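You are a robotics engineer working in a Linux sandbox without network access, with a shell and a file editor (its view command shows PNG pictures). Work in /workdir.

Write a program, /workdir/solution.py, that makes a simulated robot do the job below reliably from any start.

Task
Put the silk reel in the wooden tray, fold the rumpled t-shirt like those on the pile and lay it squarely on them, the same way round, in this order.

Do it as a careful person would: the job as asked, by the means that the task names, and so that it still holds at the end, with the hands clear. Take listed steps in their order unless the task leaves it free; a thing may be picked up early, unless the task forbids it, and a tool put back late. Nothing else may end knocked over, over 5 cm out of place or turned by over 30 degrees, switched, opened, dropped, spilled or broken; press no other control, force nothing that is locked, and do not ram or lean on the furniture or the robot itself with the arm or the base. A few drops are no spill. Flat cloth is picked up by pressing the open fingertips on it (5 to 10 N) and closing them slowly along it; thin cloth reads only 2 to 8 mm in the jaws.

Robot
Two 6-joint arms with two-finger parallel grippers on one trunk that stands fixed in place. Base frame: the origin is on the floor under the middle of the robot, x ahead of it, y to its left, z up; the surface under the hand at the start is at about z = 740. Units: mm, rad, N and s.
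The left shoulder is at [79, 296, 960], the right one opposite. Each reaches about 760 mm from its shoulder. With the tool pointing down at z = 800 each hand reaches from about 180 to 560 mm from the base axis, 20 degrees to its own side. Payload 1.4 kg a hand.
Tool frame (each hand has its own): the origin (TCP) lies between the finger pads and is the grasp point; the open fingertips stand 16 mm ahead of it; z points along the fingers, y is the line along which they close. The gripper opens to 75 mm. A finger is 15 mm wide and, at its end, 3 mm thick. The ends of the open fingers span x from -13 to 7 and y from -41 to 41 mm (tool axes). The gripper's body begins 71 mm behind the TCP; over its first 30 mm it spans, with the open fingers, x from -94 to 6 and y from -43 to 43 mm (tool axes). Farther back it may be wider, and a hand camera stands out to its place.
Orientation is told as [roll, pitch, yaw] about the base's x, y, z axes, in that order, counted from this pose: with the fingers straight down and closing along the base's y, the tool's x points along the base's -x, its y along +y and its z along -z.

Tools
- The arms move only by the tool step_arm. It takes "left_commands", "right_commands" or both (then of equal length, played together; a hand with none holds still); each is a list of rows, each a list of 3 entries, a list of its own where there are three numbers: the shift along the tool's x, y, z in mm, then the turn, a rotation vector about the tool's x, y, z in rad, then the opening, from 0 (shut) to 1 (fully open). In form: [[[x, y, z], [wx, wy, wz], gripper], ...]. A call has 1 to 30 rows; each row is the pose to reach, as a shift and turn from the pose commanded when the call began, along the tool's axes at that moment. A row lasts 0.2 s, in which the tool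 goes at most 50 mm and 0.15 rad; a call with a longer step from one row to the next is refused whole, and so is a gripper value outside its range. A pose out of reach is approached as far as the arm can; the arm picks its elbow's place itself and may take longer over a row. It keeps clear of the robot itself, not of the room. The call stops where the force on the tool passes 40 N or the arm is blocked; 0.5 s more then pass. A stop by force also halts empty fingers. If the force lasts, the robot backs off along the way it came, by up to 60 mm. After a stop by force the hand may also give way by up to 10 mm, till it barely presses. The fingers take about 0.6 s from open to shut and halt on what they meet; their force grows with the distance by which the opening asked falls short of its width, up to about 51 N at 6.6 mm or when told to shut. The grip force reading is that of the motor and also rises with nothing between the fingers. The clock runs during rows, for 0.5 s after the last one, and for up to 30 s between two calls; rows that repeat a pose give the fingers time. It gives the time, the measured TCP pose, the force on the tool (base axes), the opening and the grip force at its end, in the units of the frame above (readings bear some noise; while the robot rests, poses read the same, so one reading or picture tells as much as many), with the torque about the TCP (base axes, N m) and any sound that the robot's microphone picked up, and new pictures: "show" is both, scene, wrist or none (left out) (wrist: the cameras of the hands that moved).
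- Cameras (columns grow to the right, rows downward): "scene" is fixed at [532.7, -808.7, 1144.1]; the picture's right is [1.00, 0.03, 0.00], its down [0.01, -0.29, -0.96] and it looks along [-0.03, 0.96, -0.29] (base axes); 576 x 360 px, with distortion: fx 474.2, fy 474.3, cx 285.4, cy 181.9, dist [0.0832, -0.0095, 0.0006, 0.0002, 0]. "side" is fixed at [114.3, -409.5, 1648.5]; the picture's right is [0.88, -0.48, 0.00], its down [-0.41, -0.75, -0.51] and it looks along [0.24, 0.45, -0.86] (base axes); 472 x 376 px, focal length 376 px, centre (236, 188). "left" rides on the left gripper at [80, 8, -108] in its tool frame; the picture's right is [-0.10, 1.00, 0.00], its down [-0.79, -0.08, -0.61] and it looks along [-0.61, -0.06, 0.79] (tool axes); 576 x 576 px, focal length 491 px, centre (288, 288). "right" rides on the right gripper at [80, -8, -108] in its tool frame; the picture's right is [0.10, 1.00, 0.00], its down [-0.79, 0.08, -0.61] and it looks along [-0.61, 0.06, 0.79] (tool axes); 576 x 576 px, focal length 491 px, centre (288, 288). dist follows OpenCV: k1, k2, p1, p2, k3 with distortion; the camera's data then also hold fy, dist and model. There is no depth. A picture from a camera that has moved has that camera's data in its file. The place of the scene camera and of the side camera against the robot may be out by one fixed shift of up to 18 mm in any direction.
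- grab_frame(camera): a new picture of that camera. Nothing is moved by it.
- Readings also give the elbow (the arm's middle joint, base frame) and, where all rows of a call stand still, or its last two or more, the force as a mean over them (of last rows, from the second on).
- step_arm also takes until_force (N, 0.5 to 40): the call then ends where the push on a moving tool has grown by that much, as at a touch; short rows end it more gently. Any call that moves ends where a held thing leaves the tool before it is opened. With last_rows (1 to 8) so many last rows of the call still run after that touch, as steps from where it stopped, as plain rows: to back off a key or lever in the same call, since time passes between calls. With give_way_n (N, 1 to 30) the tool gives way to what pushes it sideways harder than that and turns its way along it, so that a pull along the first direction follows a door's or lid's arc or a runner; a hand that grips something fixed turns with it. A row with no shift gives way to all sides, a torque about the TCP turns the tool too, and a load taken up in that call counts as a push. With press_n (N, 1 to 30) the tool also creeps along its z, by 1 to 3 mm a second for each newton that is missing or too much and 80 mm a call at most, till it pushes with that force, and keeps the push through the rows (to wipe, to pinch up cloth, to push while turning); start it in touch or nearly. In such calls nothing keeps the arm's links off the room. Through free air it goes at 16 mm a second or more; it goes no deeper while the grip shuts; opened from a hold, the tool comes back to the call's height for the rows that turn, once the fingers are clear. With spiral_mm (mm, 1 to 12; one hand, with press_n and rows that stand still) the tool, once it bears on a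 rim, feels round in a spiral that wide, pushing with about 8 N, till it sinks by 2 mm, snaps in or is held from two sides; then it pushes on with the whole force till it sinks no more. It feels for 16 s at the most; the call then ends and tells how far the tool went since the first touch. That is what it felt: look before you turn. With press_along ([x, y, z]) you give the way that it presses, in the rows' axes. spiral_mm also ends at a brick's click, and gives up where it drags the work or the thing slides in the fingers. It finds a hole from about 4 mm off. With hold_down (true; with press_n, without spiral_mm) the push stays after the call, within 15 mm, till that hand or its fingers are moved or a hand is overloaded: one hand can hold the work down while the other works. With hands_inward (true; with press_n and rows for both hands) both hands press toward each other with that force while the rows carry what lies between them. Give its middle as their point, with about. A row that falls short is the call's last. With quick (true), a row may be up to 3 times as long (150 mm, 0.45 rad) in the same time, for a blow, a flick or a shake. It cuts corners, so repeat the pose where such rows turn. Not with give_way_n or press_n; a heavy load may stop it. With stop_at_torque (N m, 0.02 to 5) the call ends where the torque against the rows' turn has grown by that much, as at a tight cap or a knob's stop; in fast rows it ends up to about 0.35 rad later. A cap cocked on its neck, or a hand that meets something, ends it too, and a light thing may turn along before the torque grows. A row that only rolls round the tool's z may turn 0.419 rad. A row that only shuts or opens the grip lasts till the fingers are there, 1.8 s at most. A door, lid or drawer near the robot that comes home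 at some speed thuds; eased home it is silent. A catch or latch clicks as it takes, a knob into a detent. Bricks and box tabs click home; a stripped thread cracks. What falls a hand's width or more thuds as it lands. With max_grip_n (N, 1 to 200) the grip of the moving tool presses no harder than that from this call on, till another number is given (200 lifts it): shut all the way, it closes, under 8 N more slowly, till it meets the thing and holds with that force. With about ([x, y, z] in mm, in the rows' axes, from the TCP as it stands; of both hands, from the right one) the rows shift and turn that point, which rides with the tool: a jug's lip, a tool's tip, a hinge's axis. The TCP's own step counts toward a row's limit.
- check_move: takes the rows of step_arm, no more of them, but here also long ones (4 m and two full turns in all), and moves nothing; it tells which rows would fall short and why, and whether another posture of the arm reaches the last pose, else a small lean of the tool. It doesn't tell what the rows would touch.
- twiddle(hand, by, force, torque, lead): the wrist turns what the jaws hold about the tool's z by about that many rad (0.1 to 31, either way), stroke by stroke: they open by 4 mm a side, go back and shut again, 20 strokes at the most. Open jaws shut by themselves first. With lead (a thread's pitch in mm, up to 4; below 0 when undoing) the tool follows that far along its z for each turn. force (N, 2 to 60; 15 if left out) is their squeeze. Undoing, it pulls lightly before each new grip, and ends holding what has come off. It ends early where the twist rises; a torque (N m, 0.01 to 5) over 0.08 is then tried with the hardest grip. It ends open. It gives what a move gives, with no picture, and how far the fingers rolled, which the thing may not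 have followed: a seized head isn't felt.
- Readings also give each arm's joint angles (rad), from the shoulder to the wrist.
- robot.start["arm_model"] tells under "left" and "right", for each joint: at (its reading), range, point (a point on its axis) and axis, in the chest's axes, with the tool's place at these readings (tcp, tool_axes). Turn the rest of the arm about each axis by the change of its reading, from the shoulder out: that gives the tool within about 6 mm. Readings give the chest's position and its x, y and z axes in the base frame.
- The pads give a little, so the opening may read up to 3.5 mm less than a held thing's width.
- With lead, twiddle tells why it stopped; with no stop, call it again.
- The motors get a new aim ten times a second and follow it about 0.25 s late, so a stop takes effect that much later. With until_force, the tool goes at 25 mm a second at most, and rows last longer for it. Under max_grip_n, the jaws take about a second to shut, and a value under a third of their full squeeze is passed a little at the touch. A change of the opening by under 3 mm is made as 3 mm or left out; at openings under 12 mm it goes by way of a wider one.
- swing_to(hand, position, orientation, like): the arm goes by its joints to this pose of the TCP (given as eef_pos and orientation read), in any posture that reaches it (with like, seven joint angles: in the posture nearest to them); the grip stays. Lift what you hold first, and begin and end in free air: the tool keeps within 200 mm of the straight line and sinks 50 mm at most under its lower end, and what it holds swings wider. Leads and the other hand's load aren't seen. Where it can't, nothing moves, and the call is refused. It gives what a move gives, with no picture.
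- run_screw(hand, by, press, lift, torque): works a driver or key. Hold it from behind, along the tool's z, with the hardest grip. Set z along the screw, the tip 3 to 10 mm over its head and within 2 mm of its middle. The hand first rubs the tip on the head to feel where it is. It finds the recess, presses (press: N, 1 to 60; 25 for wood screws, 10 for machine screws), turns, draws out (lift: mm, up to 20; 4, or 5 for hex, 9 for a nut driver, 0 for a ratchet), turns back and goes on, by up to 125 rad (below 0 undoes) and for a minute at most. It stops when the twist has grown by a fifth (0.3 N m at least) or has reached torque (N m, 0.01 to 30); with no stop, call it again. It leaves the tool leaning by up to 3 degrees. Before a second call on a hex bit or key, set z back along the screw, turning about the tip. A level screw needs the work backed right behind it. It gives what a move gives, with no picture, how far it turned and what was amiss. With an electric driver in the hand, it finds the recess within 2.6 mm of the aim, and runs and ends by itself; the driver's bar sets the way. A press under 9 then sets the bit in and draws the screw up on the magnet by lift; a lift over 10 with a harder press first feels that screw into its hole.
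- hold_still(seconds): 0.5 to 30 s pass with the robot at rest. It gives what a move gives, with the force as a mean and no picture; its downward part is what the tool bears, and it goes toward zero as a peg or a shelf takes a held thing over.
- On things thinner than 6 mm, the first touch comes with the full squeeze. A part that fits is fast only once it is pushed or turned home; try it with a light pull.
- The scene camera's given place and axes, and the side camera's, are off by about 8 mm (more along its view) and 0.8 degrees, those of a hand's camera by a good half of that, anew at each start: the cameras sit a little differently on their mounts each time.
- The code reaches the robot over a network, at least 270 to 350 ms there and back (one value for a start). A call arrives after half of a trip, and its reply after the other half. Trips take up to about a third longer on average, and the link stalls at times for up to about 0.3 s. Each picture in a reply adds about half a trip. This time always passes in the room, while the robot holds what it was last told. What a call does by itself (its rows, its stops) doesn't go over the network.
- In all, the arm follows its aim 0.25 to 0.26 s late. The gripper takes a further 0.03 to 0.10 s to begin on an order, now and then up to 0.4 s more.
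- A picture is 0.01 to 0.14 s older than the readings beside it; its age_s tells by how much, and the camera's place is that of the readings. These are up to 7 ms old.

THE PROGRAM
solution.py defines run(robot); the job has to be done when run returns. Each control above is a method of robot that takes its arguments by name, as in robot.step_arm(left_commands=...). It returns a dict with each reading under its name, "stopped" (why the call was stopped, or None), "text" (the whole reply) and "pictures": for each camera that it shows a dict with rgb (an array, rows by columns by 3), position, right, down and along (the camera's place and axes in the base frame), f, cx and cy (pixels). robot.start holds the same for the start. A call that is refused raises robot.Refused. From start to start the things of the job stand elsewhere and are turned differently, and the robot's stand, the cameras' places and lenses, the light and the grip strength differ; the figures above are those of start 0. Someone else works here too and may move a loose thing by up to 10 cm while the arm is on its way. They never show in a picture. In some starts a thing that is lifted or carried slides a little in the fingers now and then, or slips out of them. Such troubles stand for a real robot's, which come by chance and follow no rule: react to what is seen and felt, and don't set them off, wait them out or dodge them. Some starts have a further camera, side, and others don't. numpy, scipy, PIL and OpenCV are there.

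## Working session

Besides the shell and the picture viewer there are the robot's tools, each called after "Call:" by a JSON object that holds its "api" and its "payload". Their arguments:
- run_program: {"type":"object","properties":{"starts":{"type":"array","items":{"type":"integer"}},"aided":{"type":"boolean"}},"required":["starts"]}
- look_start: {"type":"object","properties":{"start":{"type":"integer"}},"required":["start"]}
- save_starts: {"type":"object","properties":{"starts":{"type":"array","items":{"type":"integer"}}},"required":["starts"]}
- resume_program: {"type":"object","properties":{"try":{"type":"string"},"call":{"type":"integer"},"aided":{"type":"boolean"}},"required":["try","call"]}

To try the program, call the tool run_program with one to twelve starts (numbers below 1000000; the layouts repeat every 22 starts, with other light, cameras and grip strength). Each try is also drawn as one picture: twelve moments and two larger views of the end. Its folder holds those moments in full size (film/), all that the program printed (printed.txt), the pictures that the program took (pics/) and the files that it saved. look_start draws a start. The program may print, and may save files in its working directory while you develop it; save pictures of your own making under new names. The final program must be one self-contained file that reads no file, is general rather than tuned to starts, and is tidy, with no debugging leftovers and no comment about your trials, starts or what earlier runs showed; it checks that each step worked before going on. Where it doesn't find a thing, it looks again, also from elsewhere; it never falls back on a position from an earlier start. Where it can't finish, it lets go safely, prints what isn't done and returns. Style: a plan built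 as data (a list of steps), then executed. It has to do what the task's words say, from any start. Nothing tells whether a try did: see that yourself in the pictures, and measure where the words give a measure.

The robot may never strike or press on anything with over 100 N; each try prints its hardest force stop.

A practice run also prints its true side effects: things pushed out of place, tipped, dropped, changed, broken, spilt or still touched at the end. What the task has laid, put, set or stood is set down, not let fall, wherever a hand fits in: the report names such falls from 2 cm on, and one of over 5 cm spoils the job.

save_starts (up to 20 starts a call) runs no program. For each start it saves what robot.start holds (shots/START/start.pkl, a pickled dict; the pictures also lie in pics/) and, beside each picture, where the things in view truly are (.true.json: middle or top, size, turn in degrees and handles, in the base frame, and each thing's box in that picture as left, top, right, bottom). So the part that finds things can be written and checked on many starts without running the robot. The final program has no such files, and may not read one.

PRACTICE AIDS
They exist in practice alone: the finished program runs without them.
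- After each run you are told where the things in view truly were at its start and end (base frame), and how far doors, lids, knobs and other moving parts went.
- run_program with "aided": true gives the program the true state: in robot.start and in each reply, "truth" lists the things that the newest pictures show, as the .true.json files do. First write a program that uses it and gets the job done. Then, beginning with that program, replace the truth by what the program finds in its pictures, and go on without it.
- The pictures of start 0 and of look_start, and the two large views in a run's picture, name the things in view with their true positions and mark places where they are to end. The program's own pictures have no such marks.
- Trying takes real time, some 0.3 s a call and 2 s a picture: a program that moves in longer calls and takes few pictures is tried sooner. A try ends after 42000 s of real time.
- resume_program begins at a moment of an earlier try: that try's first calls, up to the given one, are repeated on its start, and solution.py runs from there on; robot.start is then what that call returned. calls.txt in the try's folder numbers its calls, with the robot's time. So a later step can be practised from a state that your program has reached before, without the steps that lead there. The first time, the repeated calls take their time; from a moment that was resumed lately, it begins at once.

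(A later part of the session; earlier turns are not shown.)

```bash
cd /workdir/dev; cat src/50_map.py; cat harness.py; cat x1.py; cat td.py; cat ed.py
```

```text
# ---------------------------------------------------------------- maps of the table

MAP_ORIGIN, MAP_SIZE, MAP_STEP = np.array([100.0, -760.0]), (400, 760), 2.0


def to_cells(xy):
    return (np.asarray(xy, float)[..., :2] - MAP_ORIGIN) / MAP_STEP


def to_places(cells):
    return np.asarray(cells, float) * MAP_STEP + MAP_ORIGIN


def solid(mask, radius):
    """The mask without its parts that are too thin to hold a disc."""
    size = 2 * int(round(radius / MAP_STEP)) + 1
    return cv2.morphologyEx(np.uint8(mask), cv2.MORPH_OPEN, cv2.getStructuringElement(cv2.MORPH_ELLIPSE, (size, size))) > 0


def painted(outline):
    mask = np.zeros(MAP_SIZE[::-1], np.uint8)
    cv2.fillPoly(mask, [np.round(to_cells(outline)).astype(np.int32)], 1)
    return mask


def outlines(mask, least=0.0):
    """The outer outlines of a mask's patches from the least area on, the largest first."""
    found = [to_places(c[:, 0]) for c in cv2.findContours(np.uint8(mask), cv2.RETR_EXTERNAL, cv2.CHAIN_APPROX_NONE)[0]]
    return sorted((outline for outline in found if area(outline) >= least), key=area, reverse=True)


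def area(outline):
    return cv2.contourArea(np.asarray(outline, np.float32))


def clearance(mask):
    """For each cell, how far it lies outside the mask; inside it is negative."""
    inside, outside = (cv2.distanceTransform(np.uint8(m), cv2.DIST_L2, cv2.DIST_MASK_PRECISE) for m in (mask > 0, mask == 0))
    return (outside - inside + np.where(mask > 0, 0.5, -0.5)) * MAP_STEP


def read_map(layer, places):
    return map_coordinates(layer, np.moveaxis(to_cells(places)[..., ::-1], -1, 0), order=1, mode="nearest")


class TableMap:
    """Several views merged as seen from above, at the level h mm over the table.

    A thing that stands up hides the table behind it from some views, so a sight of bare table counts most."""

    def __init__(self, views, h=2.0):
        votes = np.zeros(MAP_SIZE[::-1] + (5,), np.float32)
        for view in views:
            depths = view.depths(h)
            weight = view.clear() * (depths < 900) * (300 / depths) ** 3
            layers = np.dstack([*view.colours, np.ones_like(weight)]) * weight[..., None]
            votes += view.warp(layers.astype(np.float32), MAP_ORIGIN, MAP_SIZE, MAP_STEP, h)
        self.seen = votes[..., 4] > 0
        winner = (votes * [3, 1, 1, 1, 0.01]).argmax(axis=2)
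        self.table, self.cloth, self.wood, self.red = (self.seen & (winner == k) for k in range(4))

    def taken(self):
        """Where something other than bare table was seen."""
        return solid(self.seen & ~self.table, 4)


class Frame:
    """Coordinates on the table: along a heading, and across it to the left."""

    def __init__(self, origin, angle):
        self.origin, self.angle = np.array(origin, float)[:2], angle
        self.along, self.across = self.axes = np.array([direction(angle), direction(angle + np.pi / 2)])

    def at(self, a, u):
        return self.origin + a * self.along + u * self.across

    def placed(self, points):
        return self.origin + np.asarray(points) @ self.axes

    def of(self, points):
        return (np.asarray(points)[..., :2] - self.origin) @ self.axes.T


def dotted(corners, spacing=8.0):
    """Points at even steps along a chain of corners."""
    lengths = np.r_[0, np.cumsum(np.linalg.norm(np.diff(corners, axis=0), axis=1))]
    return resampled(corners, lengths, np.linspace(0, lengths[-1], int(lengths[-1] / spacing) + 1))


def fit_edge(shape, outline, origins, angles):
    """The frame, near one of the origins and angles, that lays a shape on the outline; and the mean miss."""
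    distance, points = clearance(painted(outline)), dotted(shape)
    turns = np.array([points @ Frame((0, 0), angle).axes for angle in angles])
    misses = np.minimum(abs(read_map(distance, origins[:, None, None] + turns)), 20).mean(axis=2)
    i, j = np.unravel_index(misses.argmin(), misses.shape)
    fit = least_squares(lambda x: read_map(distance, Frame(x[:2], x[2]).placed(points)), [*origins[i], angles[j]],
                        loss="soft_l1", f_scale=2, x_scale=[1, 1, 0.01])
    return Frame(fit.x[:2], fit.x[2]), float(abs(fit.fun).mean())


def box(size):
    """Points round a rectangle about the origin."""
    return dotted(np.array([(1, 1), (-1, 1), (-1, -1), (1, -1), (1, 1)]) * size / 2)

# ---- development harness
import os, re, time, pickle, sys, json, traceback
np.set_printoptions(precision=1, suppress=True, linewidth=200)
RUN = os.path.basename(os.getcwd())
_m = re.search(r'start(\d+)', RUN)
START = int(_m.group(1)) if _m else 0
_log = open('log.txt', 'a')
TAP = None
def log(*a):
    print(*a, file=_log, flush=True)
def short(x): return str(np.round(x).astype(int).tolist()).replace(' ', '')
class Tap:
    def __init__(s, robot):
        global TAP; TAP = s
        s.r = robot; s.start = robot.start; s.Refused = robot.Refused; s.n = 0; s.truth = robot.start.get('truth'); s.f = open('rec.pkl', 'wb')
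        s.keep('start', {}, robot.start)
    def keep(s, name, k, r):
        c = dict(r); c.pop('text', None)
        c['pictures'] = {n: {**p, 'rgb': cv2.imencode('.png', p['rgb'], [cv2.IMWRITE_PNG_COMPRESSION, 1])[1]} for n, p in (r.get('pictures') or {}).items()}
        pickle.dump((name, k, c), s.f); s.f.flush()
    def __getattr__(s, name):
        def call(**k):
            t = time.time(); r = getattr(s.r, name)(**k); s.n += 1
            s.keep(name, k, r)
            if name == 'check_move':
                if 'every row' not in r['text']: log(s.n, 'CHECK', r['text'][:200])
                return r
            if r.get('truth'): s.truth = r['truth']
            extra = {a: b for a, b in r.items() if not a.startswith(('left_', 'right_', 'chest', 'taken')) and 'allow a turn' not in a and a not in ('t', 'text', 'truth', 'pictures', 'stopped', 'arm_model', 'stops so far')}
            log('#' * (not (r.get('stopped') or extra)) + str(s.n), name, 'real %.0f' % (time.time() - t), 't', r.get('t'), 'w', r.get('left_gripper_width'), r.get('right_gripper_width'), r.get('stopped') or '', extra or '')
            return r
        return call
    def thing(s, name):
        return [t for t in s.truth or [] if t['name'].startswith(name) and 'centre' in t]
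    def snap(s, label, cams=('scene',)):
        for c in cams:
            if c not in s.start['pictures']: c = 'scene'
            cv2.imwrite('s_%03d_%s.jpg' % (s.n, label), s.grab_frame(camera=c)['pictures'][c]['rgb'][..., ::-1])
def upright(views, F, a0, a1, u0, u1, h, k=1.0):
    A_, U = np.meshgrid(np.arange(a1, a0, -1 / k), np.arange(u1, u0, -1 / k), indexing='ij'); P = at_height(F.placed(np.dstack([A_, U])), h)
    acc, W = 0, 1e-20
    for v in views:
        px = v.project(P).astype('f4'); d = np.linalg.norm(P - v.camera.p, axis=2)
        w = cv2.remap(cv2.distanceTransform(v.clear(), cv2.DIST_L2, 3).clip(0, 25) / 25, px, None, 1) * ((v.camera.p[2] - P[..., 2]) / d) ** 8 * (300 / d) ** 2
        w = w ** 4; acc = acc + cv2.remap(v.rgb, px, None, 1) * w[..., None]; W = W + w
    return np.ascontiguousarray((acc / W[..., None]).astype('u1')[..., ::-1])
def truth_in(F):
    T = TAP.thing('rumpled')
    return '' if not T else 'sides %s top %d TRUE %s' % (short(np.linalg.norm(np.array(T[0]['corners'])[:, :2] - np.roll(T[0]['corners'], 1, 0)[:, :2], axis=1)), T[0]['top_z'] - 740, short(F.of(T[0]['own_corners'] + [T[0]['neck']])))
def wrapped(name, after=None, before=None):
    f = globals()[name]
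    def g(*a, **k):
        if before: before(*a, **k)
        r = f(*a, **k)
        if after: after(r, *a, **k)
        return r
    g.__name__ = name; globals()[name] = g
LAST = {}
_TM = TableMap.__init__
def _tm(s, views, h=2.0): LAST['views'] = list(views); _TM(s, views, h)
TableMap.__init__ = _tm
STAGE = ['']
def _seen(r, job, frame, targets, level=0):
    size = (-260, 260, -280, 150) if level < 6 else (-260, 260, -140, 140) if level < 10 else (-160, 160, -140, 140)
    if level == 3: size = (-260, 260, -280, 280)
    cv2.imwrite('o_%03d_%s.jpg' % (TAP.n, {3: 's', 4: 'a', 8: 'b', 14: 'c'}.get(level, 'x')), upright(LAST['views'], frame, *size, level + 4))
    L = frame.of(job.shirt); lo, hi = L[:, 0].min(), L[:, 0].max()
    log('  seen', len(LAST['views']), 'area %.0f a %.0f..%.0f' % (area(job.shirt) / 1000, lo, hi), *[short(span_at(L, a)) for a in np.linspace(lo + 25, hi - 50, 4)], truth_in(frame))
wrapped('see_shirt', _seen)
def _edge(r, view, s, level):
    LAST.setdefault('edges', []).append('%s%+.0f' % (view.arm.hand[0], r))
def _edge0(view, s, level):
    im = view.rgb[..., ::-1].copy()
    for side in (-1, 1): cv2.drawMarker(im, tuple(int(v) for v in view.project(at_height(s.goal.p[:2] + side * view.arm.opening / 2 * direction(s.goal.yaw + np.pi / 2), level))), (255, 0, 0), 0, 8, 1)
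    cv2.imwrite('p_%03d_%s%s.jpg' % (TAP.n, STAGE[0], view.arm.hand[0]), im[:288, 144:432])
wrapped('edge_shift', _edge, _edge0)
def where(rig, hands=HANDS):
    return ' '.join('%s off%s ang%s w%.1f' % (h[0], short(rig.pose(h).p + rig.pose(h).R @ rig.arms[h].goal.point - rig.arms[h].goal.p), short(np.degrees([*angles_of(rig.pose(h).R), np.arcsin(rig.pose(h).R[2, 1])])), rig.width(h)) for h in sorted(hands))
wrapped('press_and_close', lambda r, rig, station, *a, **k: log('  pinch', *LAST.pop('edges', []), where(rig, station)))
SNAPS = set()
def _hold(rig, hands=HANDS, *a):
    log('  hold', where(rig, hands))
    if STAGE[0] in SNAPS: TAP.snap(STAGE[0] + 'hold')
wrapped('check_hold', None, _hold)
def _go(rig, *a, **k):
    if STAGE[0] in 'A': log('  down', where(rig))
wrapped('let_go', None, _go)
wrapped('place_for_strip', lambda r, job: log('  place %.0f' % np.degrees(r[0].angle), short(r[0].origin), 'hem to %.0f' % r[0].of(r[1])[0]))
wrapped('locate', lambda r, rig, name, *a, **k: log('  ', name, short(r.frame.origin), '%.0f' % np.degrees(wrap(r.frame.angle)), 'lying' * r.lying, 'true', *[short(t['centre']) for t in TAP.thing({'silk reel': 'silk', 'tray': 'wooden', 'pile': 'folded'}[name])[:1]]))
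wrapped('best_hold', lambda r, rig, hand, reel, target: log('  carry', hand, 'to', short(target), short(np.degrees(r))))
wrapped('fit_strip', lambda r, job, *a: log('  fit %.0f' % np.degrees(r[0].angle - job.strip.angle), short(job.strip.of(r[0].origin)), 'miss %.1f' % r[1]))
_smooth = smooth_path
def smooth_path(arms, knots, margin=0.0):
    q = _smooth(arms, knots, margin); d = np.abs(np.diff(np.concatenate([[[arms[h].q for h in HANDS]], q]), axis=0))
    if d.max() > 0.9: log('   JUMP %.2f' % d.max(), [int(i) for i in np.unravel_index(d.argmax(), d.shape)], len(q))
    return q
def pack(x): return ('F', x.origin, x.angle) if isinstance(x, Frame) else ('S', pack(x.frame), x.sure, x.lying) if isinstance(x, Sight) else ('M', vars(x)) if isinstance(x, TableMap) else x
def unpack(x):
    if not isinstance(x, tuple): return x
    if x[0] == 'M': m = TableMap.__new__(TableMap); vars(m).update(x[1]); return m
    return Frame(*x[1:]) if x[0] == 'F' else Sight(unpack(x[1]), *x[2:])
def keep(job, label):
    pickle.dump(({h: (a.errors, a.clear) for h, a in job.rig.arms.items()}, {k: pack(v) for k, v in vars(job).items() if k not in ('rig', 'views')}), open('state_%s.pkl' % label, 'wb')); log('#STATE', label, TAP.n)
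    pickle.dump({h: (a.errors, a.clear) for h, a in job.rig.arms.items()}, open('cal.pkl', 'wb'))
def restore(job, src, label):
    arms, state = pickle.load(open('/workdir/runs/%s/state_%s.pkl' % (src, label), 'rb'))
    for h, a in job.rig.arms.items(): a.errors, a.clear = arms[h]
    vars(job).update({k: unpack(v) for k, v in state.items()}); job.rig.restart()
    old = job.others; sh, re_ = job.shirt, job.reel
    if old is None: job.shirt, job.reel = job.first_outline, Sight(Frame(job.first_reel, 0), True)
    job.matches = 99; knows_the_table(job); job.shirt, job.reel = sh, re_
    if old is not None: job.others = old
    if job.landing is None and job.strip: job.landing = job.strip.at(-10, 0)
def final_look(job):
    F = job.pile.frame; views = inspect(job.rig, 'right', F.at(10, 0), 70)
    views.append(job.rig.look(alone('right', watching('right', F.origin, 60, 0, Look(210, 0.25, 0.6, 0.48))))['right'])
    im = upright(views[:2], F, -160, 160, -140, 140, 70)
    cv2.polylines(im, [np.int32([140, 160] - FOLDED[:, ::-1])], True, (255, 0, 0), 1)
    cv2.imwrite('o_999_end.jpg', im); cv2.imwrite('w_999_end.jpg', views[2].rgb[..., ::-1]); TAP.snap('end')
    P = TAP.thing('folded'); T = TAP.thing('rumpled')
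    if P and T:
        G = Frame(json.load(open('/workdir/dev/layouts.json'))[str(START % 22)]['folded']['centre'], 0)
        log('  end', truth_in(G), 'box', short(G.of(T[0]['corners'])), 'pile', short(G.of(P[0]['centre'])))
wrapped('overhang', lambda r, job: log('  overhang', short(r)))
wrapped('knows_the_table', lambda r, job: log('  matches', job.matches, 'room', *['%.0f' % a.side_room for a in job.rig.arms.values()], r))
def print(*a, file=None, **k):
    import builtins
    builtins.print(*a, file=file, **k) if file else log('  SAYS', *a)

CLOSE = set()
_play = Rig.play
def _play2(rig, commands, openings=None, **k):
    closing = openings and any(w[-1] == 0 for w in openings.values()) and STAGE[0] in CLOSE
    def shot(tag):
        for h in commands: cv2.imwrite('q_%03d_%s%s%s.jpg' % (TAP.n, STAGE[0], h[0], tag), TAP.grab_frame(camera=h)['pictures'][h]['rgb'][80:320, 168:408, ::-1])
    if closing: shot('0')
    _play(rig, commands, openings, **k)
    if closing: shot('1')
Rig.play = _play2
LETTERS = 'SRABCDE'
def steps(job, letters, seen=None):
    for k in letters:
        STAGE[0] = k; step = PLAN[LETTERS.index(k)]; step = step._replace(**{f: globals()[getattr(step, f).__name__] for f in ('ready', 'deed', 'done') if getattr(step, f)})
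        log(k, 't', job.rig.reply['t']); ok = carry_out(job, step._replace(tries=min(step.tries, TRIES)), step.ready if seen == 'resumed' else seen); seen = step.done
        if k == 'R' and ok and 'A' in letters: STAGE[0] = 'A'; lies_face_up(job); seen = lies_face_up
        if k == 'D' and 'E' in letters: exam('D')
        if k == 'E': exam('E'); TAP.snap('end')
        if not ok: log('  FAILED'); TAP.snap('fail'); return
        keep(job, k)
TRIES = 9
def hanging(job, views, aside):
    for v in views: cv2.imwrite('h_%03d_%s.jpg' % (TAP.n, v.arm.hand[0]), v.rgb[..., ::-1])
    log('  hanging', TAP.n, 'aside %.0f' % aside, where(job.rig), truth_in(job.hem))
def side_look(job, F, tag='v'):
    v = job.rig.look(alone('left', watching('left', F.at(25, 0), 20, wrap(F.angle + np.pi / 2 - azimuth('left', F.origin)), Look(45, 0.85, 0.85, 0.45))))['left']
    im = v.rgb[..., ::-1].copy()
    for a in range(-60, 121, 20):
        for h in (0, 20, 40, 60): cv2.circle(im, tuple(int(x) for x in v.project(at_height(F.at(a, 0), h))), 1 + (a == 0), (255, 0, 0), -1)
    cv2.imwrite('v_%03d_%s.jpg' % (TAP.n, tag), im[60:330])
    log('  side', truth_in(F), 'neck z', *[t['neck'][2] - 740 for t in TAP.thing('rumpled') if len(t['neck']) > 2])
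def released(job, F):
    job.fold = F; keep(job, 'F')
def run(robot):
    try:
        job = Job(Tap(robot)); seen = None
        if robot.start['t'] > 1:
            lines = open('/workdir/dev/queue.txt').read().strip().split('\n'); open('/workdir/dev/queue.txt', 'w').write('\n'.join(lines[1:] + lines[:1]) + '\n')
            src, label, letters, code = (lines[0] + ' ').split(' ', 3); log(src, label, code); restore(job, src, label); seen = 'resumed'
        else: letters, code = PLANS.get(START, PLANS[None]); log(code)
        globals()['JOB'] = job; exec(code, globals()); steps(job, letters.strip('-'), seen)
    except Exception: log(traceback.format_exc()[-600:])
_drift = drift
def drift(view, hem, side):
    r = _drift(view, hem, side); log('  drift', r); return r
_spread = spread
def spread(rig, hands, left):
    log('  spread', hands, where(rig)); _spread(rig, hands, left)
FILM = []
def shot(label):
    P = np.array(json.load(open('/workdir/dev/layouts.json'))[str(START % 22)]['folded']['centre'][:2] + [782])
    p = TAP.grab_frame(camera='scene')['pictures']['scene']; d = P + [55, 0, 25] - p['position']
    u, v = (int(c + p['f'] * (d @ p[k]) / (d @ p['along'])) for c, k in ((p['cx'], 'right'), (p['cy'], 'down'))); k = int(85 * p['f'] / (d @ p['along']))
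    im = cv2.resize(np.pad(p['rgb'][..., ::-1], ((200, 200), (200, 200), (0, 0)))[v + 200 - k:v + 200 + k, u + 200 - k:u + 200 + k], (300, 300), interpolation=cv2.INTER_CUBIC)
    cv2.putText(im, label, (3, 14), 0, .5, (0, 0, 255), 1); T = TAP.thing('rumpled')[0]
    FILM.append(im)
    log('  film', label, 'neck', short(T['neck'] - P), 'fold', short(np.sort(np.array(T['corners'])[:, 0])[:2] - P[0]), where(JOB.rig))
    cv2.imwrite('f_side.jpg', np.hstack(FILM))
def nudge(da=0, du=0, dh=0, tilt=None, hands=HANDS, **k):
    rig, F = JOB.rig, JOB.pile.frame
    rig.move({h: g._replace(p=g.p + [*(da * F.along + SIDE[h] * du * F.across), dh], slack=CARRY, yaw=wrap(F.angle) + FOLD_TURN, tilt=0.3 if tilt is None else tilt[HANDS.index(h)]) for h, g in rig.goals(hands).items()}, **{'speed': 40, **k})
def release(back=0, tilt=None):
    JOB.rig.set_jaws(HANDS, [18.0]); shot('loose'); nudge(-back / 2, 15, speed=25, jaws=34.0, tilt=tilt); shot('half'); nudge(-back / 2, 15, speed=25, jaws=50.0, tilt=tilt); shot('spread'); let_go(JOB.rig, 50.0); exam('D')
def print_at(views, F):
    out = []
    for v in views:
        r, g, b = cv2.split(cv2.GaussianBlur(v.rgb, (0, 0), 1.0).astype(np.float32) + 4)
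        m = (np.log(r / g) > np.maximum(0.4, 0.34 + 0.75 * np.log(g / b))) & v.colours.cloth & (v.clear() > 0)
        P = F.of(v.to_plane(np.argwhere(m)[:, ::-1], PILE_HEIGHT + 18)); P = P[(abs(P) < 110).all(axis=1)]
        out.append(short(P.mean(axis=0)) + '%d' % len(P) if len(P) else '-')
    return out
def exam(tag):
    F = JOB.pile.frame; views = inspect(JOB.rig, 'right', F.at(0, 0), 60); im = upright(views, F, -140, 140, -130, 130, 58)
    cv2.polylines(im, [np.int32([130, 140] - FOLDED[:, ::-1])], True, (255, 0, 0), 1)
    cv2.imwrite('e_%03d_%s.jpg' % (TAP.n, tag), im); G = Frame(json.load(open('/workdir/dev/layouts.json'))[str(START % 22)]['folded']['centre'], 0)
    for T in TAP.thing('rumpled'): log('  exam', tag, 'top', T['top_z'] - 782, 'z', T['centre'][2] - 782, 'box', short(G.of(T['corners'])), 'neck', short(G.of(T['neck'])), 'own', short(G.of(T['own_corners'])), 'pile', *[short(G.of(t['centre'])) for t in TAP.thing('folded')[:1]], 'print', *print_at(views, F))
PLANS = {None: ("SRABCDE", "")}
from rec import *
def unp(x): return Frame(*x[1:]) if isinstance(x,tuple) and x[0]=='F' else x
T=[]
for d in sorted(glob.glob('/workdir/runs/%03d_start*'%int(sys.argv[1]))):
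    run=os.path.basename(d);rp=Replay(run);L=open(d+'/log.txt').read().split('\n')
    cB,cC=[[int(l.split()[2]) for l in L if l.startswith('#STATE '+k)][0] for k in 'BC']
    st={k:unp(v) for k,v in pickle.load(open(d+'/state_B.pkl','rb'))[1].items()};hem=st['hem'];land=hem.of(st['landing'])[0]
    tr=lambda i:[t for t in rp.R[i][2].get('truth') or [] if t['name'].startswith('rumpled') and 'corners' in t][0]
    i=[i for i in range(cB,cC) if rp.R[i][2]['pictures'] and rp.R[i][2]['left_gripper_width']<15 and rp.R[i][2]['right_gripper_width']<15][-1]
    V=rp.views([i]);hands=[hem.of(rp.rig.pose(h).p)[0]-land for h in HANDS];hz=[rp.rig.pose(h).p[2]-740 for h in HANDS]
    j=[j for j in range(i,cC) if rp.R[j][2].get('left_gripper_width',99)<15][-1];rp.views([j]);ends=[hem.of(rp.rig.pose(h).p)[0]-land for h in HANDS]
    h0=hem.of(tr(cB)['own_corners'][:2])[:,0];h1=hem.of(tr(i)['own_corners'][:2])[:,0]-land;h2=hem.of(tr(cC)['own_corners'][:2])[:,0]-land
    t=tr(cC);C=np.sort(hem.of(t['corners'])[:,0])-land;n=hem.of(t['neck'])[0]-land
    du=(hem.of(tr(i)['own_corners'][:2])[:,1]-hem.of(tr(cB)['own_corners'][:2])[:,1]).round();sides=span_at(hem.of(st['shirt']),45);dr=[int(l.split()[1]) for l in L if l.startswith('  drift')][-1]
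    print(run[-3:],'land %4.0f'%land,'true drift',du,'seen',dr,'sides',np.round(sides),'hands u',[int(hem.of(v.camera_with(v.arm.errors).p)[1]) for v in V],'end du',(hem.of(t['own_corners'][:2])[:,1]-hem.of(tr(cB)['own_corners'][:2])[:,1]).round(),'neck du %.0f z %.0f'%(hem.of(t['neck'])[1]-hem.of(tr(cB)['neck'])[1],t['neck'][2]-740))
    A,U=np.meshgrid(np.arange(140,-70,-1.),np.arange(140,-140,-1.),indexing='ij');P=at_height(Frame(hem.at(land,0),hem.angle).placed(np.dstack([A,U])),5)
    im=cv2.remap(V[1].rgb,V[1].project(P).astype('f4'),None,1)[...,::-1].copy();im[140,::3]=(255,0,0);im[::3,int(140-sides[0]-dr)]=(0,0,255);im[::3,int(140-sides[1]-dr)]=(0,0,255);cv2.putText(im,run[-3:],(2,12),0,.5,(0,0,255));T.append(im)
T+=[0*im]*(-len(T)%6);cv2.imwrite('t.png',np.vstack([np.hstack(T[i:i+6]) for i in range(0,len(T),6)]))
def edit(p,*pairs):
    s=open(p).read()
    for a,b in pairs:
        assert a in s,(p,a[:60]); s=s.replace(a,b)
    open(p,'w').write(s)
def between(p,a,b,new):
    s=open(p).read(); i=s.index(a); j=s.index(b,i) if b else len(s); open(p,'w').write(s[:i]+new+s[j:])
```

```bash
cd /workdir/dev; cat rec.py; cat src/12_paths.py; cat en.py; cat cs.py
```

```text
import glob,pickle,time,sys,os
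exec(''.join(open(f).read() for f in sorted(glob.glob('/workdir/dev/src/[0-8]*.py'))))
np.set_printoptions(precision=2,suppress=True,linewidth=170)
from mont import mont
def load(run):
    f=open(f'/workdir/runs/{run}/rec.pkl','rb');R=[]
    while True:
        try: R.append(pickle.load(f))
        except EOFError: return R
def decoded(r):
    r=dict(r);r['pictures']={n:{**p,'rgb':cv2.imdecode(p['rgb'],1)} for n,p in r['pictures'].items()};return r
class Fake: pass
class Replay:
    def __init__(s,run,n=8):
        s.R=load(run);f=Fake();f.start=decoded(s.R[0][2]);s.rig=Rig(f)
        if os.path.exists(f'/workdir/runs/{run}/cal.pkl'):
            for h,(e,c) in pickle.load(open(f'/workdir/runs/{run}/cal.pkl','rb')).items(): s.rig.arms[h].errors,s.rig.arms[h].clear=e,c
        else: calibrate(s.rig.arms,s.views(range(n)))
    def views(s,idx):
        V=[]
        for i in idx:
            if 'left_eef_pos' in s.R[i][2]: s.rig.reply=decoded(s.R[i][2]);V+=s.rig.views()
        return V
def ortho(views,x0,x1,y0,y1,step=1.0,h=2.0,grid=50):
    size=(int((x1-x0)/step),int((y1-y0)/step));acc=np.zeros(size[::-1]+(3,),'f4');W=np.zeros(size[::-1],'f4')
    for v in views:
        d=v.depths(h);w=cv2.distanceTransform(np.pad(v.arm.clear[1:-1,1:-1],1),cv2.DIST_L2,3).clip(0,40)/40*(300/d)**4
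        w=v.warp(w.astype('f4'),(x0,y0),size,step,h)**2;acc+=v.warp(v.rgb,(x0,y0),size,step,h)*w[...,None];W+=w
    im=(acc/(W[...,None]+1e-12)).astype('u1')[...,::-1].transpose(1,0,2)[::-1,::-1].copy()
    if grid:
        for x in range(int(np.ceil(x0/grid)*grid),x1,grid):
            r=int((x1-x)/step)-1;im[r,::4]=255;cv2.putText(im,str(x),(2,r-2),0,.4,(255,255,255))
        for y in range(int(np.ceil(y0/grid)*grid),y1,grid):
            c=int((y1-y)/step)-1;im[::4,c]=255;cv2.putText(im,str(y),(c+2,12),0,.4,(255,255,255))
    return im

# ---------------------------------------------------------------- planning the way of both arms
# A goal is a place for the fingertips with a wished yaw and tilt, and both fingertips level (no roll).
# Its slack tells how much each may be missed: mm across, mm in height, and rad of yaw, tilt and roll.
# With a point (in tool axes, from the fingertips), the place is meant for that point.

Goal = namedtuple("Goal", "p yaw tilt slack point", defaults=(np.zeros(3),))
ROAM, LOOK = (60, 12, 2.0, 1.5, 2.0), (8, 8, 0.08, 0.05, 0.2)
CARRY, LEVEL = (0.7, 0.7, 0.5, 0.6, 1.0), (0.5, 0.5, 0.2, 0.3, 0.01)
KNOT_SPACING, JOINT_STEP, WRIST_TURN = 35.0, 0.3, 1.85
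PLATFORM = (np.array([0.0, 0.0, 845.5]), np.array([165.0, 900.0, 26.5]))      # under the shoulders: middle, half sizes
SIDE_ROOM = 490.0          # an arm swings out no farther than this, unless the table was seen to go on

# An arm as balls (link, x, y, z, radius): the fingers, the hand with its camera, the wrist, the forearm and the upper arm.
BALLS = np.array([(5, -36, 0, -146, 24), (5, -39, 42, -91, 14), (5, -39, -42, -91, 14), (5, 41, 48, -98, 20),
                  (5, 41, -48, -98, 20), (5, 0, 0, -51, 32), (5, 0, 0, 0, 34), (5, -64, 0, -53, 10),
                  (5, -122, 0, -44, 18), (4, 55, 0, 0, 38), (4, 106, 0, 0, 42), (3, 0, 0, 0, 44)]
                 + [(2, x, 0, 60, 36) for x in (200, 155, 110, 65, 20)]
                 + [(1, 0, 0, z, 45) for z in (50, 105, 160, 215)] + [(2, 0, 0, 0, 56)], float)
RADII = BALLS[:, 4]
HAND_PART, LOWER_PART, UPPER_PART = slice(0, 10), slice(0, 13), slice(17, 21)


def ball_centres(hand, q):
    _, origins, frames = forward(hand, q)
    return np.stack([origins[int(ball[0])] + frames[int(ball[0])] @ ball[1:4] for ball in BALLS], axis=-2)


def ball_gaps(a, b, radii_a, radii_b):
    """For each ball of a, the gap to the nearest ball of b."""
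    squares = (a * a).sum(axis=-1)[..., None] + (b * b).sum(axis=-1)[..., None, :] - 2 * a @ b.swapaxes(-1, -2)
    return (np.sqrt(np.maximum(squares, 1e-6)) - radii_b).min(axis=-1) - radii_a


def box_gaps(points, middle, half):
    """How far points lie outside a box; inside it is negative."""
    beyond = abs(points - middle) - half
    return np.linalg.norm(np.maximum(beyond, 0), axis=-1) + np.minimum(beyond.max(axis=-1), 0)


def crowding(room, wanted, scale):
    return (np.maximum(wanted - room, 0) / scale) ** 2


def shortcomings(arms, q, goals, margin):
    """How badly the joint angles (..., knot, hand, joint) miss the goals or crowd joint ends and obstacles."""
    terms, centres = [], []
    for index, hand in enumerate(HANDS):
        own, goal = q[..., index, :], goals[hand]
        tip = arms[hand].true_pose(own)
        terms += [(tip.p + (tip.R @ goal.point[..., None])[..., 0] - goal.p) / goal.slack[:, [0, 0, 1]],
                  (wrap(heading(tip.R[..., 1]) - np.pi / 2 - goal.yaw) / goal.slack[:, 2])[..., None],
                  (tip.R[..., 2] - attitude(goal.yaw, goal.tilt)[..., 2]) / goal.slack[:, 3:4],
                  tip.R[..., 2, 1:2] / goal.slack[:, 4:],
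                  crowding(np.minimum(own - JOINT_LOW, JOINT_HIGH - own), 0.14 + margin / 300, 0.035),
                  crowding(own[..., 2:3], 0.9, 0.4)]
        centres.append(ball_centres(hand, own))
        near, radii = centres[-1][..., HAND_PART, :], RADII[HAND_PART]
        to_platform = box_gaps(centres[-1][..., LOWER_PART, :], *PLATFORM) - RADII[LOWER_PART]
        to_pile = box_gaps(near, *arms[hand].pile)
        to_arm = ball_gaps(near, centres[-1][..., UPPER_PART, :], radii, RADII[UPPER_PART])
        to_shoulder = np.minimum(*(np.linalg.norm(np.maximum(near - shoulder(side), [-np.inf, -np.inf, 0]), axis=-1)
                                   for side in HANDS))
        terms += [crowding(gap, wanted + margin, scale) for gap, wanted, scale in
                  ((to_platform, 24, 7), (to_shoulder - radii, 92, 7), (to_arm, 30, 10),
                   ((near[..., 2] - radii)[..., 1:] - TABLE_Z, 40, 10), ((to_pile - radii)[..., 1:], 22, 6))]
        terms.append(crowding(arms[hand].side_room - SIDE[hand] * centres[-1][..., 1] - RADII, 0, 4))
    apart = 40 + margin + 0.4 * np.maximum(*(goals[hand].slack[:, :1] for hand in HANDS))
    return np.concatenate(terms + [crowding(ball_gaps(*centres, RADII, RADII), apart, 10)], axis=-1)


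def within_turn(hand, goal):
    """The goal with no more of its yaw than the wrist can give."""
    outward = azimuth(hand, goal.p)
    return goal._replace(yaw=np.clip(goal.yaw, outward - WRIST_TURN, outward + WRIST_TURN))


def knots_through(arms, stations, way):
    """Goals at short steps from where the hands are through the stations; a hand left out stays."""
    last = {hand: arms[hand].goal for hand in HANDS}
    knots = {hand: [] for hand in HANDS}
    for station in stations:
        ends = {hand: within_turn(hand, station.get(hand, last[hand])) for hand in HANDS}
        count = max(int(norm(ends[hand].p - last[hand].p) / KNOT_SPACING + abs(ends[hand].yaw - last[hand].yaw) / 0.4)
                    for hand in HANDS) + 1
        for hand in HANDS:
            a, b = last[hand], ends[hand]
            for s in np.arange(1, count + 1) / count:
                slack = way if way and s < 1 and hand in station else b.slack
                p, yaw, tilt, point = (u + (v - u) * s for u, v in zip((*a[:3], a.point), (*b[:3], b.point)))
                knots[hand].append(Goal(p, yaw, tilt, slack, point))
        last = ends
    return knots


def first_guess(hand, goal):
    """Joint angles for a goal, with the fingers swung outward as far as reach demands."""
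    outward = azimuth(hand, goal.p)
    for swing in np.arange(0, 1.6, 0.1):
        R = turned(2, outward) @ turned(1, -swing) @ turned(2, -outward) @ attitude(goal.yaw, goal.tilt)
        q = inverse(hand, Pose(goal.p, R))
        if q[2] > 0.7 and q[3] < 1.45:
            break
    return np.clip(q, JOINT_LOW + 0.2, JOINT_HIGH - 0.1)


def smooth_path(arms, knots, margin=0.0):
    """The joint angles (knot, hand, joint) that best meet the knots on a smooth way from the present ones."""
    goals = {hand: Goal(*map(np.array, zip(*knots[hand]))) for hand in HANDS}
    q = np.array([[first_guess(hand, goal) for goal in knots[hand]] for hand in HANDS]).swapaxes(0, 1)
    start, count = np.array([[arms[hand].q for hand in HANDS]]), len(q)
    steps = np.kron(np.eye(count) - np.eye(count, k=-1), np.eye(12)) / JOINT_STEP
    stiffness, nudges = steps.T @ steps, 1e-5 * np.eye(13, 12, k=-1).reshape(13, 1, 2, 6)

    def cost(path):
        return np.sum(shortcomings(arms, path, goals, margin) ** 2) + np.sum((steps @ (path - start).ravel()) ** 2)

    best, damping = cost(q), 30.0
    for _ in range(60):
        misses = shortcomings(arms, q + nudges, goals, margin)
        slopes = (misses[1:] - misses[0]).swapaxes(0, 1) / 1e-5
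        curvature = block_diag(*(slopes @ slopes.swapaxes(1, 2))) + stiffness
        gradient = (slopes @ misses[0][..., None]).ravel() + stiffness @ (q - start).ravel()
        while damping < 1e8:
            trial = q - np.linalg.solve(curvature + damping * np.eye(q.size), gradient).reshape(q.shape)
            if cost(trial) < best:
                break
            damping *= 4
        else:
            break
        gain, q, damping = best - cost(trial), trial, damping / 3
        best -= gain
        if gain < 0.002 * count and damping < 100:
            break
    return q


def postures(arms, stations):
    """For each of many stations, the best joint angles of both arms and how badly they meet it."""
    goals = {hand: Goal(*map(np.array, zip(*(station[hand] for station in stations)))) for hand in HANDS}
    q = np.array([[first_guess(hand, station[hand]) for hand in HANDS] for station in stations])
    nudges, damping = 1e-5 * np.eye(13, 12, k=-1).reshape(13, 1, 2, 6), np.full(len(q), 30.0)
    best = np.sum(shortcomings(arms, q, goals, 0) ** 2, axis=1)
    for _ in range(14):
        misses = shortcomings(arms, q + nudges, goals, 0)
        slopes = (misses[1:] - misses[0]).swapaxes(0, 1) / 1e-5
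        curvature = slopes @ slopes.swapaxes(1, 2) + damping[:, None, None] * np.eye(12)
        trial = q - np.linalg.solve(curvature, slopes @ misses[0][..., None]).reshape(q.shape)
        cost = np.sum(shortcomings(arms, trial, goals, 0) ** 2, axis=1)
        better = cost < best
        q[better], best[better] = trial[better], cost[better]
        damping *= np.where(better, 0.4, 8)
    return q, best


def facing(hand, place, closing):
    """The yaw nearest to the arm's own heading at which the jaws close along a heading."""
    outward = azimuth(hand, place)
    return outward + wrap(2 * (closing - np.pi / 2 - outward)) / 2


def shifted(station, shift, slack=None):
    return {hand: goal._replace(p=goal.p + shift, slack=slack or goal.slack) for hand, goal in station.items()}


def lifted(station, h, slack=None):
    return shifted(station, [0, 0, h], slack)

# end measures from the logs: en.py N...
import sys,glob,os,re,json,numpy as np
for d in sorted(sum([glob.glob('/workdir/runs/%03d_start*'%int(a)) for a in sys.argv[1:]],[]),key=lambda d:(d.split('_')[0],int(d.split('start')[1]))):
    out=[]
    for l in open(d+'/log.txt'):
        if l.startswith('  end '):
            top=int(re.search(r'top (\d+)',l).group(1))-42; T=json.loads(re.search(r'TRUE (\S+)',l).group(1)); n=T[4]
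        elif l.startswith('  exam'): top=float(re.search(r'top (\S+)',l).group(1)); n=json.loads(re.search(r'neck (\S+)',l).group(1))
        else: continue
        B=np.array(json.loads(re.search(r'box (\S+)',l).group(1))); B=B[np.argsort(B[:,0])]; f=B[:2][np.argsort(-B[:2,1])]; s=B[2:][np.argsort(-B[2:,1])]
        out.append('fold %4d %4d sh %3d %3d neck %3d,%3d len %3d L %3d %3d R %4d %4d top %2d'%(*f[:,0],*s[:,0],*n,n[0]-f[:,0].mean(),f[0,1],s[0,1],f[1,1],s[1,1],top))
    if out: print(os.path.basename(d).replace('_start','/').ljust(8),'%2d'%(int(d.split('start')[1])%22),' | '.join(out[-int(os.environ.get('N',1)):]))
# cs.py first last 'globs' cols : scene snaps cropped round the shirt + other pictures, at one height
import sys,glob,os,cv2,numpy as np
a,b,pat,cols=int(sys.argv[1]),int(sys.argv[2]),sys.argv[3],int(sys.argv[4]); H=int(sys.argv[5]) if len(sys.argv)>5 else 280
cx,cy,hw,hh=[int(v) for v in (sys.argv[6] if len(sys.argv)>6 else '270,230,110,90').split(',')]
T=[]
for n in range(a,b+1):
    for d in sorted(glob.glob('/workdir/runs/%03d_start*'%n),key=lambda d:int(d.split('start')[1])):
        for p in pat.split(','):
            for f in sorted(glob.glob(d+'/'+p)):
                im=cv2.imread(f)
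                if os.path.basename(f).startswith('s_') and im.shape[1]==576: im=im[max(cy-hh,0):cy+hh,max(cx-hw,0):cx+hw]
                im=cv2.resize(im,(im.shape[1]*H//im.shape[0],H),interpolation=cv2.INTER_CUBIC if im.shape[0]<H else cv2.INTER_AREA)
                cv2.putText(im,'%d/%s %s'%(n,d.split('start')[1],os.path.basename(f)[2:-4]),(2,14),0,0.5,(0,0,255),2); T.append(im)
R=[np.hstack(T[i:i+cols]) for i in range(0,len(T),cols)]; W=max(r.shape[1] for r in R)
cv2.imwrite('/workdir/dev/t.png',np.vstack([np.pad(r,((0,0),(0,W-r.shape[1]),(0,0))) for r in R])); print(len(T))
```

```bash
cd /workdir/dev; cat src/60_find.py; cat src/30_calib.py; nproc; df -h /workdir | tail -1
```

```text
# ---------------------------------------------------------------- looking for things

# Viewpoints for either hand: distance from the shoulder, inward swing, height, tilt and turn (mm and degrees).
SURVEY = [(230, -15, 195, -15, 0), (300, -12, 250, 0, 0), (330, 15, 200, 10, 85), (400, 10, 150, 0, 40),
          (400, 10, 150, 0, -40), (480, 20, 180, 15, 0), (320, 33, 245, 0, 0), (230, 35, 195, -15, 0)]
OUTSKIRTS = [(250, 0, 230, 10, 80), (420, -5, 220, 15, 60), (500, 0, 220, 20, 0), (380, 25, 260, 20, -30)]
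PARKING = (300, -12, 250, 0, 0)

# Ways to watch a place: the fingertips' height, their least and greatest tilt, and the place's angle off their axis.
Look = namedtuple("Look", "height least most angle")
STEEPLY, ASLANT, PAST_A_LOAD = Look(210, -0.3, 0.2, 0.48), Look(150, 0.3, 0.4, 0.48), Look(230, -0.1, 0.4, 0.29)

REEL_RADIUS, REEL_LENGTH = 16.5, 42.0
TRAY_SIZE, TRAY_HEIGHT, TRAY_FLOOR = np.array([130.0, 110.0]), 20.0, 5.0
PILE_HEIGHT = 42.0
FOLDED = np.array([(-114, 0), (-114, 92), (88, 92), (114, 57), (102, 35), (102, -35), (114, -57), (88, -92),
                   (-114, -92), (-114, 0)], float)       # outline of a folded shirt, the collar ahead

Sight = namedtuple("Sight", "frame sure lying", defaults=(False,))


def viewpoint(hand, radius, inward, height, tilt, turn):
    swing = -SIDE[hand] * np.radians(inward)
    place = shoulder(hand)[:2] + radius * direction(swing)
    return Goal(at_height(place, height), swing + SIDE[hand] * np.radians(turn), np.radians(tilt), LOOK)


def alone(hand, goal):
    """A station for one hand, with the other out of its way."""
    return {hand: goal, OTHER[hand]: viewpoint(OTHER[hand], *PARKING)}


def nearer_hand(place):
    return min(HANDS, key=lambda hand: reach(hand, place))


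def watching(hand, place, level=0.0, turn=0.0, look=STEEPLY):
    """A goal from which the hand's camera has a place in the clear part of its picture."""
    h, yaw = look.height + 0.6 * level, azimuth(hand, place) + turn
    tilt = np.clip((reach(hand, place) - 520) / 460, look.least, look.most)
    camera, ray = np.array([(82, 0, -124), (-np.sin(look.angle), 0, np.cos(look.angle))]) @ attitude(yaw, tilt).T
    middle = camera - ray * (h - level + camera[2]) / ray[2]
    return Goal(at_height(place - middle[:2], h), yaw, tilt, LOOK)


def gaze(rig, viewpoints):
    return [view for v in viewpoints for view in rig.look({hand: viewpoint(hand, *v) for hand in HANDS}).values()]


def inspect(rig, hand, place, level=0.0, look=STEEPLY):
    """Views of a place from the two sides that suit the arm best."""
    turns = np.arange(-1.6, 1.7, 0.2)
    stations = [alone(hand, watching(hand, place, level, turn, look)) for turn in turns]
    costs = postures(rig.arms, stations)[1] + 3 * turns ** 2
    first = np.argmin(costs[:-4] + costs[4:])
    return [rig.look(stations[index])[hand] for index in (first, first + 4)]


def locate(rig, name, find, last, level, look=STEEPLY, hand=None):
    """Looks closely where a thing was last seen. Follows it if it has moved, and searches the table if it is gone."""
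    searches, place = [SURVEY, OUTSKIRTS, SURVEY], last and last.frame.origin
    for _ in range(8):
        if place is not None:
            sight = find(inspect(rig, hand or nearer_hand(place), place, level, look))
            if sight and sight.sure and norm(sight.frame.origin - place) < 50:
                return sight
        elif searches:
            sight = find(gaze(rig, searches.pop(0)))
        place = sight and sight.frame.origin
    raise Trouble(f"the {name} is not to be seen")


def find_tray(views):
    """The frame of the tray, along its longer side."""
    for outline in outlines(solid(TableMap(views, TRAY_HEIGHT).wood, 5), 3000):
        middle, sides, degrees = cv2.minAreaRect(np.float32(outline))
        if min(sides) > 55 and max(sides) < 175 and middle[0] > TABLE_FRONT:
            frame = Frame(middle, np.radians(degrees + 90 * (sides[1] > sides[0])))
            return Sight(frame, np.all(abs(np.sort(sides)[::-1] - TRAY_SIZE) < 16))
    return None


def reel_surface():
    """Points on an upright reel about its middle, their normals, and which of them lie on the thread."""
    ring = np.array([[*direction(angle), 0] for angle in np.arange(16) * np.pi / 8])
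    up = np.tile([0.0, 0.0, 1.0], (16, 1))
    bands = [(14.5 * ring + z * up, ring) for z in (-14, -5, 5, 13)]
    bands += [(radius * ring + end * REEL_LENGTH / 2 * up, end * up) for end in (-1, 1) for radius in (8, 14.5)]
    points, normals = map(np.vstack, zip(*bands))
    return points, normals, normals[:, 2] == 0


def reel_match(views, middles, axes):
    """For each of the middles, the share of the reel's visible surface that has the right colour in the views."""
    points, normals, thread = reel_surface()
    points, right, total = middles[:, None] + points @ axes.T, 0.0, 1e-6
    for view in views:
        weight = np.maximum(normals @ axes.T @ unit(view.camera.p - middles.mean(axis=0)) - 0.25, 0)
        weight = weight * view.read(view.clear(), points)
        red, table = (view.read(layer, points) for layer in (view.colours.red, view.colours.table))
        right = right + np.sum(weight * np.where(thread, red, 1 - red - table), axis=1)
        total = total + weight.sum(axis=1)
    return right / (total + 1)


def reel_near(views, guesses):
    """The reel, standing or lying within 25 mm of one of the guessed places; a lying reel's frame runs along its axis."""
    best, sight = 0.55, None
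    stances = [(False, 0.0)] + [(True, angle) for angle in np.arange(8) * np.pi / 8]
    for middle, (lying, angle) in product(guesses, stances):
        axes = turned(2, angle) @ turned(1, lying * np.pi / 2)
        for step in (5.0, 1.0):
            places = middle + step * np.mgrid[-4:5, -4:5].reshape(2, -1).T
            match = reel_match(views, at_height(places, REEL_RADIUS if lying else REEL_LENGTH / 2), axes)
            middle = places[match > match.max() - 0.015].mean(axis=0)
        if match.max() > best:
            best, sight = match.max(), Sight(Frame(middle, angle), match.max() > 0.75, lying)
    return sight


def find_reel(views):
    patches = outlines(solid(TableMap(views, 12).red, 2), 80)
    return reel_near(views, [patch.mean(axis=0) for patch in patches if area(patch) < 2500 and patch[:, 0].min() > TABLE_FRONT][:8])


def find_pile(views):
    """The frame of the pile's top shirt, toward its collar."""
    for outline in outlines(solid(TableMap(views, PILE_HEIGHT - 8).cloth, 4), 15000):
        if area(outline) < 60000:
            middle, _, degrees = cv2.minAreaRect(np.float32(outline))
            frame, miss = fit_edge(FOLDED, outline, np.array([middle]), np.radians(degrees + np.arange(0, 360, 90)))
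            return Sight(frame, miss < 6)
    return None

# ---------------------------------------------------------------- self-calibration
# An arm's errors: six joint offsets, the give of three joints under the arm's weight,
# and the shift and turn of the camera on its mount.

ERROR_SPREAD = np.array([.008, .008, .008, .04, .04, .04, .001, .001, .003, 4, 4, 6, .005, .005, .005])
USUAL_ERRORS = np.array([0, 0, 0, 0, 0, 0, .0005, .0005, .008, 0, 0, 0, 0, 0, 0])
FINGER_POINTS = np.array([[4.2, -39.4, 16.0], [4.2, 39.4, 16.0]]) - TIP


def remounted(mount, errors):
    return Pose(mount.p + errors[9:12], Rotation.from_rotvec(errors[12:15]).as_matrix() @ mount.R)


def find_fingers(views):
    """The open fingers are the colourless part of all pictures: their points, and the mask beside them."""
    colour = np.mean([np.ptp(cv2.GaussianBlur(v.rgb, (0, 0), 0.8), axis=2) for v in views], axis=0)
    expected = (FINGER_POINTS - views[0].mount.p) @ views[0].mount.R @ views[0].K.T
    clear = np.zeros(colour.shape, np.uint8)
    cv2.fillPoly(clear, [np.array(CLEAR_OF_GRIPPER)], 1)
    found = []
    for (u, v), outward in zip((expected[:, :2] / expected[:, 2:]).astype(int), (-1, 1)):
        window = colour[v - 50:v + 70, u - 75:u + 75]
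        level = 0.6 * np.percentile(window[80:], 8) + 0.4 * np.percentile(window[:20], 30)
        dark = cv2.morphologyEx((window < level).astype(np.uint8), cv2.MORPH_OPEN, np.ones((3, 3)))
        labels = cv2.connectedComponents(dark)[1]
        rows, columns = np.nonzero(labels == np.bincount(labels[-1], dark[-1], 1).argmax())
        if not 5 < rows.min() < 95:
            return None, clear
        found.append((u - 75 + columns[rows <= rows.min() + 2].mean(), v - 50.5 + rows.min()))
    if abs(found[1][0] - found[0][0] - 265) > 45:
        return None, clear
    clear[:400] = 1
    for (u, v), outward in zip(found, (-1, 1)):
        outline = [(-10, -8), (8, -8), (55, 52), (260, 250), (-30, 250), (-30, 130), (-22, 30)]
        cv2.fillPoly(clear, [np.array([(u + outward * a, v + b) for a, b in outline], np.int32)], 0)
    return np.array(found), clear


def table_texture(view):
    """The fine grain of the bare table, seen from above at 1 mm a pixel: (grain, mask, origin)."""
    usable = view.colours.table & (view.arm.clear > 0) & (view.depths() < 560)
    usable = cv2.erode(usable.astype(np.uint8), np.ones((9, 9)))
    if usable.sum() < 3000:
        return None
    places = view.to_plane(np.argwhere(usable)[::50, ::-1])
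    origin = np.floor(places.min(axis=0)) - 30
    size = tuple(int(s) for s in places.max(axis=0) + 30 - origin)
    mask = (view.warp(usable.astype(np.float32), origin, size, 1.0) > 0.99).astype(np.float32)
    shade = view.warp(np.log(view.rgb.mean(axis=2, dtype=np.float32) + 8), origin, size, 1.0) * mask
    fine, coarse = (cv2.GaussianBlur(shade, (0, 0), s) / (cv2.GaussianBlur(mask, (0, 0), s) + 1e-6) for s in (1.2, 4))
    return np.clip(fine - coarse, -0.04, 0.04) * mask, mask.astype(np.uint8), origin


def find_patch(patch, texture, place, radius):
    """Where a patch lies in a table texture, within the radius of a place, or None."""
    grain, mask, origin = texture
    half = patch.shape[0] // 2
    x, y = (place - origin).astype(int)
    if not (0 <= x < mask.shape[1] and 0 <= y < mask.shape[0] and mask[y, x]):
        return None
    x0, y0 = max(x - half - radius, 0), max(y - half - radius, 0)
    score = cv2.matchTemplate(grain[y0:y + half + radius + 1, x0:x + half + radius + 1], patch, cv2.TM_CCORR_NORMED)
    _, best, _, (u, v) = cv2.minMaxLoc(score)
    if best < 0.55 or u in (0, score.shape[1] - 1) or v in (0, score.shape[0] - 1):
        return None
    fine = [0.5 * (a - c) / min(a - 2 * b + c, -1e-6) for a, b, c in (score[v, u - 1:u + 2], score[v - 1:v + 2, u])]
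    score[max(v - 5, 0):v + 6, max(u - 5, 0):u + 6] = 0
    return origin + [x0 + half + u, y0 + half + v] + fine if score.max() < 0.85 * best else None


def match_table(views, radius, half=24):
    """Pairs of rays from two views that meet on one mark of the table: rows of (view, ray, view, ray)."""
    textures = [(i, t) for i, t in enumerate(map(table_texture, views)) if t is not None]
    pairs = []
    for i, (grain, mask, origin) in textures:
        inside = cv2.erode(mask, np.ones((2 * half - 7, 2 * half - 7)))
        marks = cv2.goodFeaturesToTrack(grain, 30, 0.05, 25, mask=inside, blockSize=25)
        for x, y in [] if marks is None else marks[:, 0].astype(int):
            patch, place = grain[y - half:y + half + 1, x - half:x + half + 1], origin + [x, y]
            for j, texture in textures:
                again = find_patch(patch, texture, place, radius) if j != i else None
                if again is not None:
                    pairs.append([i, *views[i].rays(views[i].project(at_height(place, 0)))[0],
                                  j, *views[j].rays(views[j].project(at_height(again, 0)))[0]])
    return np.array(pairs).reshape(-1, 8)


def calibrate(arms, views):
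    """Fits both arms' errors so that all views agree about the table. Returns how many matches agree."""
    own = {hand: [v for v in views if v.arm is arms[hand]] for hand in HANDS}
    fingers = {}
    for hand in HANDS:
        fingers[hand], arms[hand].clear = find_fingers(own[hand])

    def errors_of(x):
        return dict(zip(HANDS, USUAL_ERRORS + x.reshape(2, -1) * ERROR_SPREAD))

    def gaps(x, pairs):
        errors = errors_of(x)
        cameras = [v.camera_with(errors[v.arm.hand]) for v in views]
        p, R = np.array([c.p for c in cameras]), np.array([c.R for c in cameras])
        hits = []
        for half in (pairs[:, :4], pairs[:, 4:]):
            index = half[:, 0].astype(int)
            d = np.einsum("nij,nj->ni", R[index], half[:, 1:])
            hits.append(p[index, :2] + d[:, :2] * (TABLE_Z - p[index, 2:]) / d[:, 2:])
        return hits[0] - hits[1]

    def priors(x):
        terms = [x]
        for hand, errors in errors_of(x).items():
            for view in own[hand][:2]:
                true_tip = forward(hand, bent(view.q, view.torques, errors))[0].p
                terms.append((true_tip - forward(hand, view.q)[0].p) / 6)
            if fingers[hand] is not None:
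                mount = remounted(own[hand][0].mount, errors)
                seen = (FINGER_POINTS - mount.p) @ mount.R @ own[hand][0].K.T
                terms.append((seen[:, :2] / seen[:, 2:] - fingers[hand]).ravel() / 1.5)
        return np.concatenate(terms)

    x = ((np.array([arms[hand].errors for hand in HANDS]) - USUAL_ERRORS) / ERROR_SPREAD).ravel()
    for radius, scales in ((60, (30, 10, 5, 3)), (20, (3, 3))):
        pairs = match_table(views, radius)
        for scale in scales:
            weights = 1 / np.hypot(1, np.linalg.norm(gaps(x, pairs), axis=1, keepdims=True) / scale)
            weights /= 2 * np.sqrt(1 + len(pairs) / 80)
            x = least_squares(lambda y: np.r_[(gaps(y, pairs) * weights).ravel(), priors(y)], x, max_nfev=3).x
        for hand, errors in errors_of(x).items():
            arms[hand].errors = errors
        for view in views:
            view.camera = view.camera_with(view.arm.errors)
    return int(np.sum(np.linalg.norm(gaps(x, pairs), axis=1) < 4))

2
/dev/vda        252G   12G   70G  14% /
```

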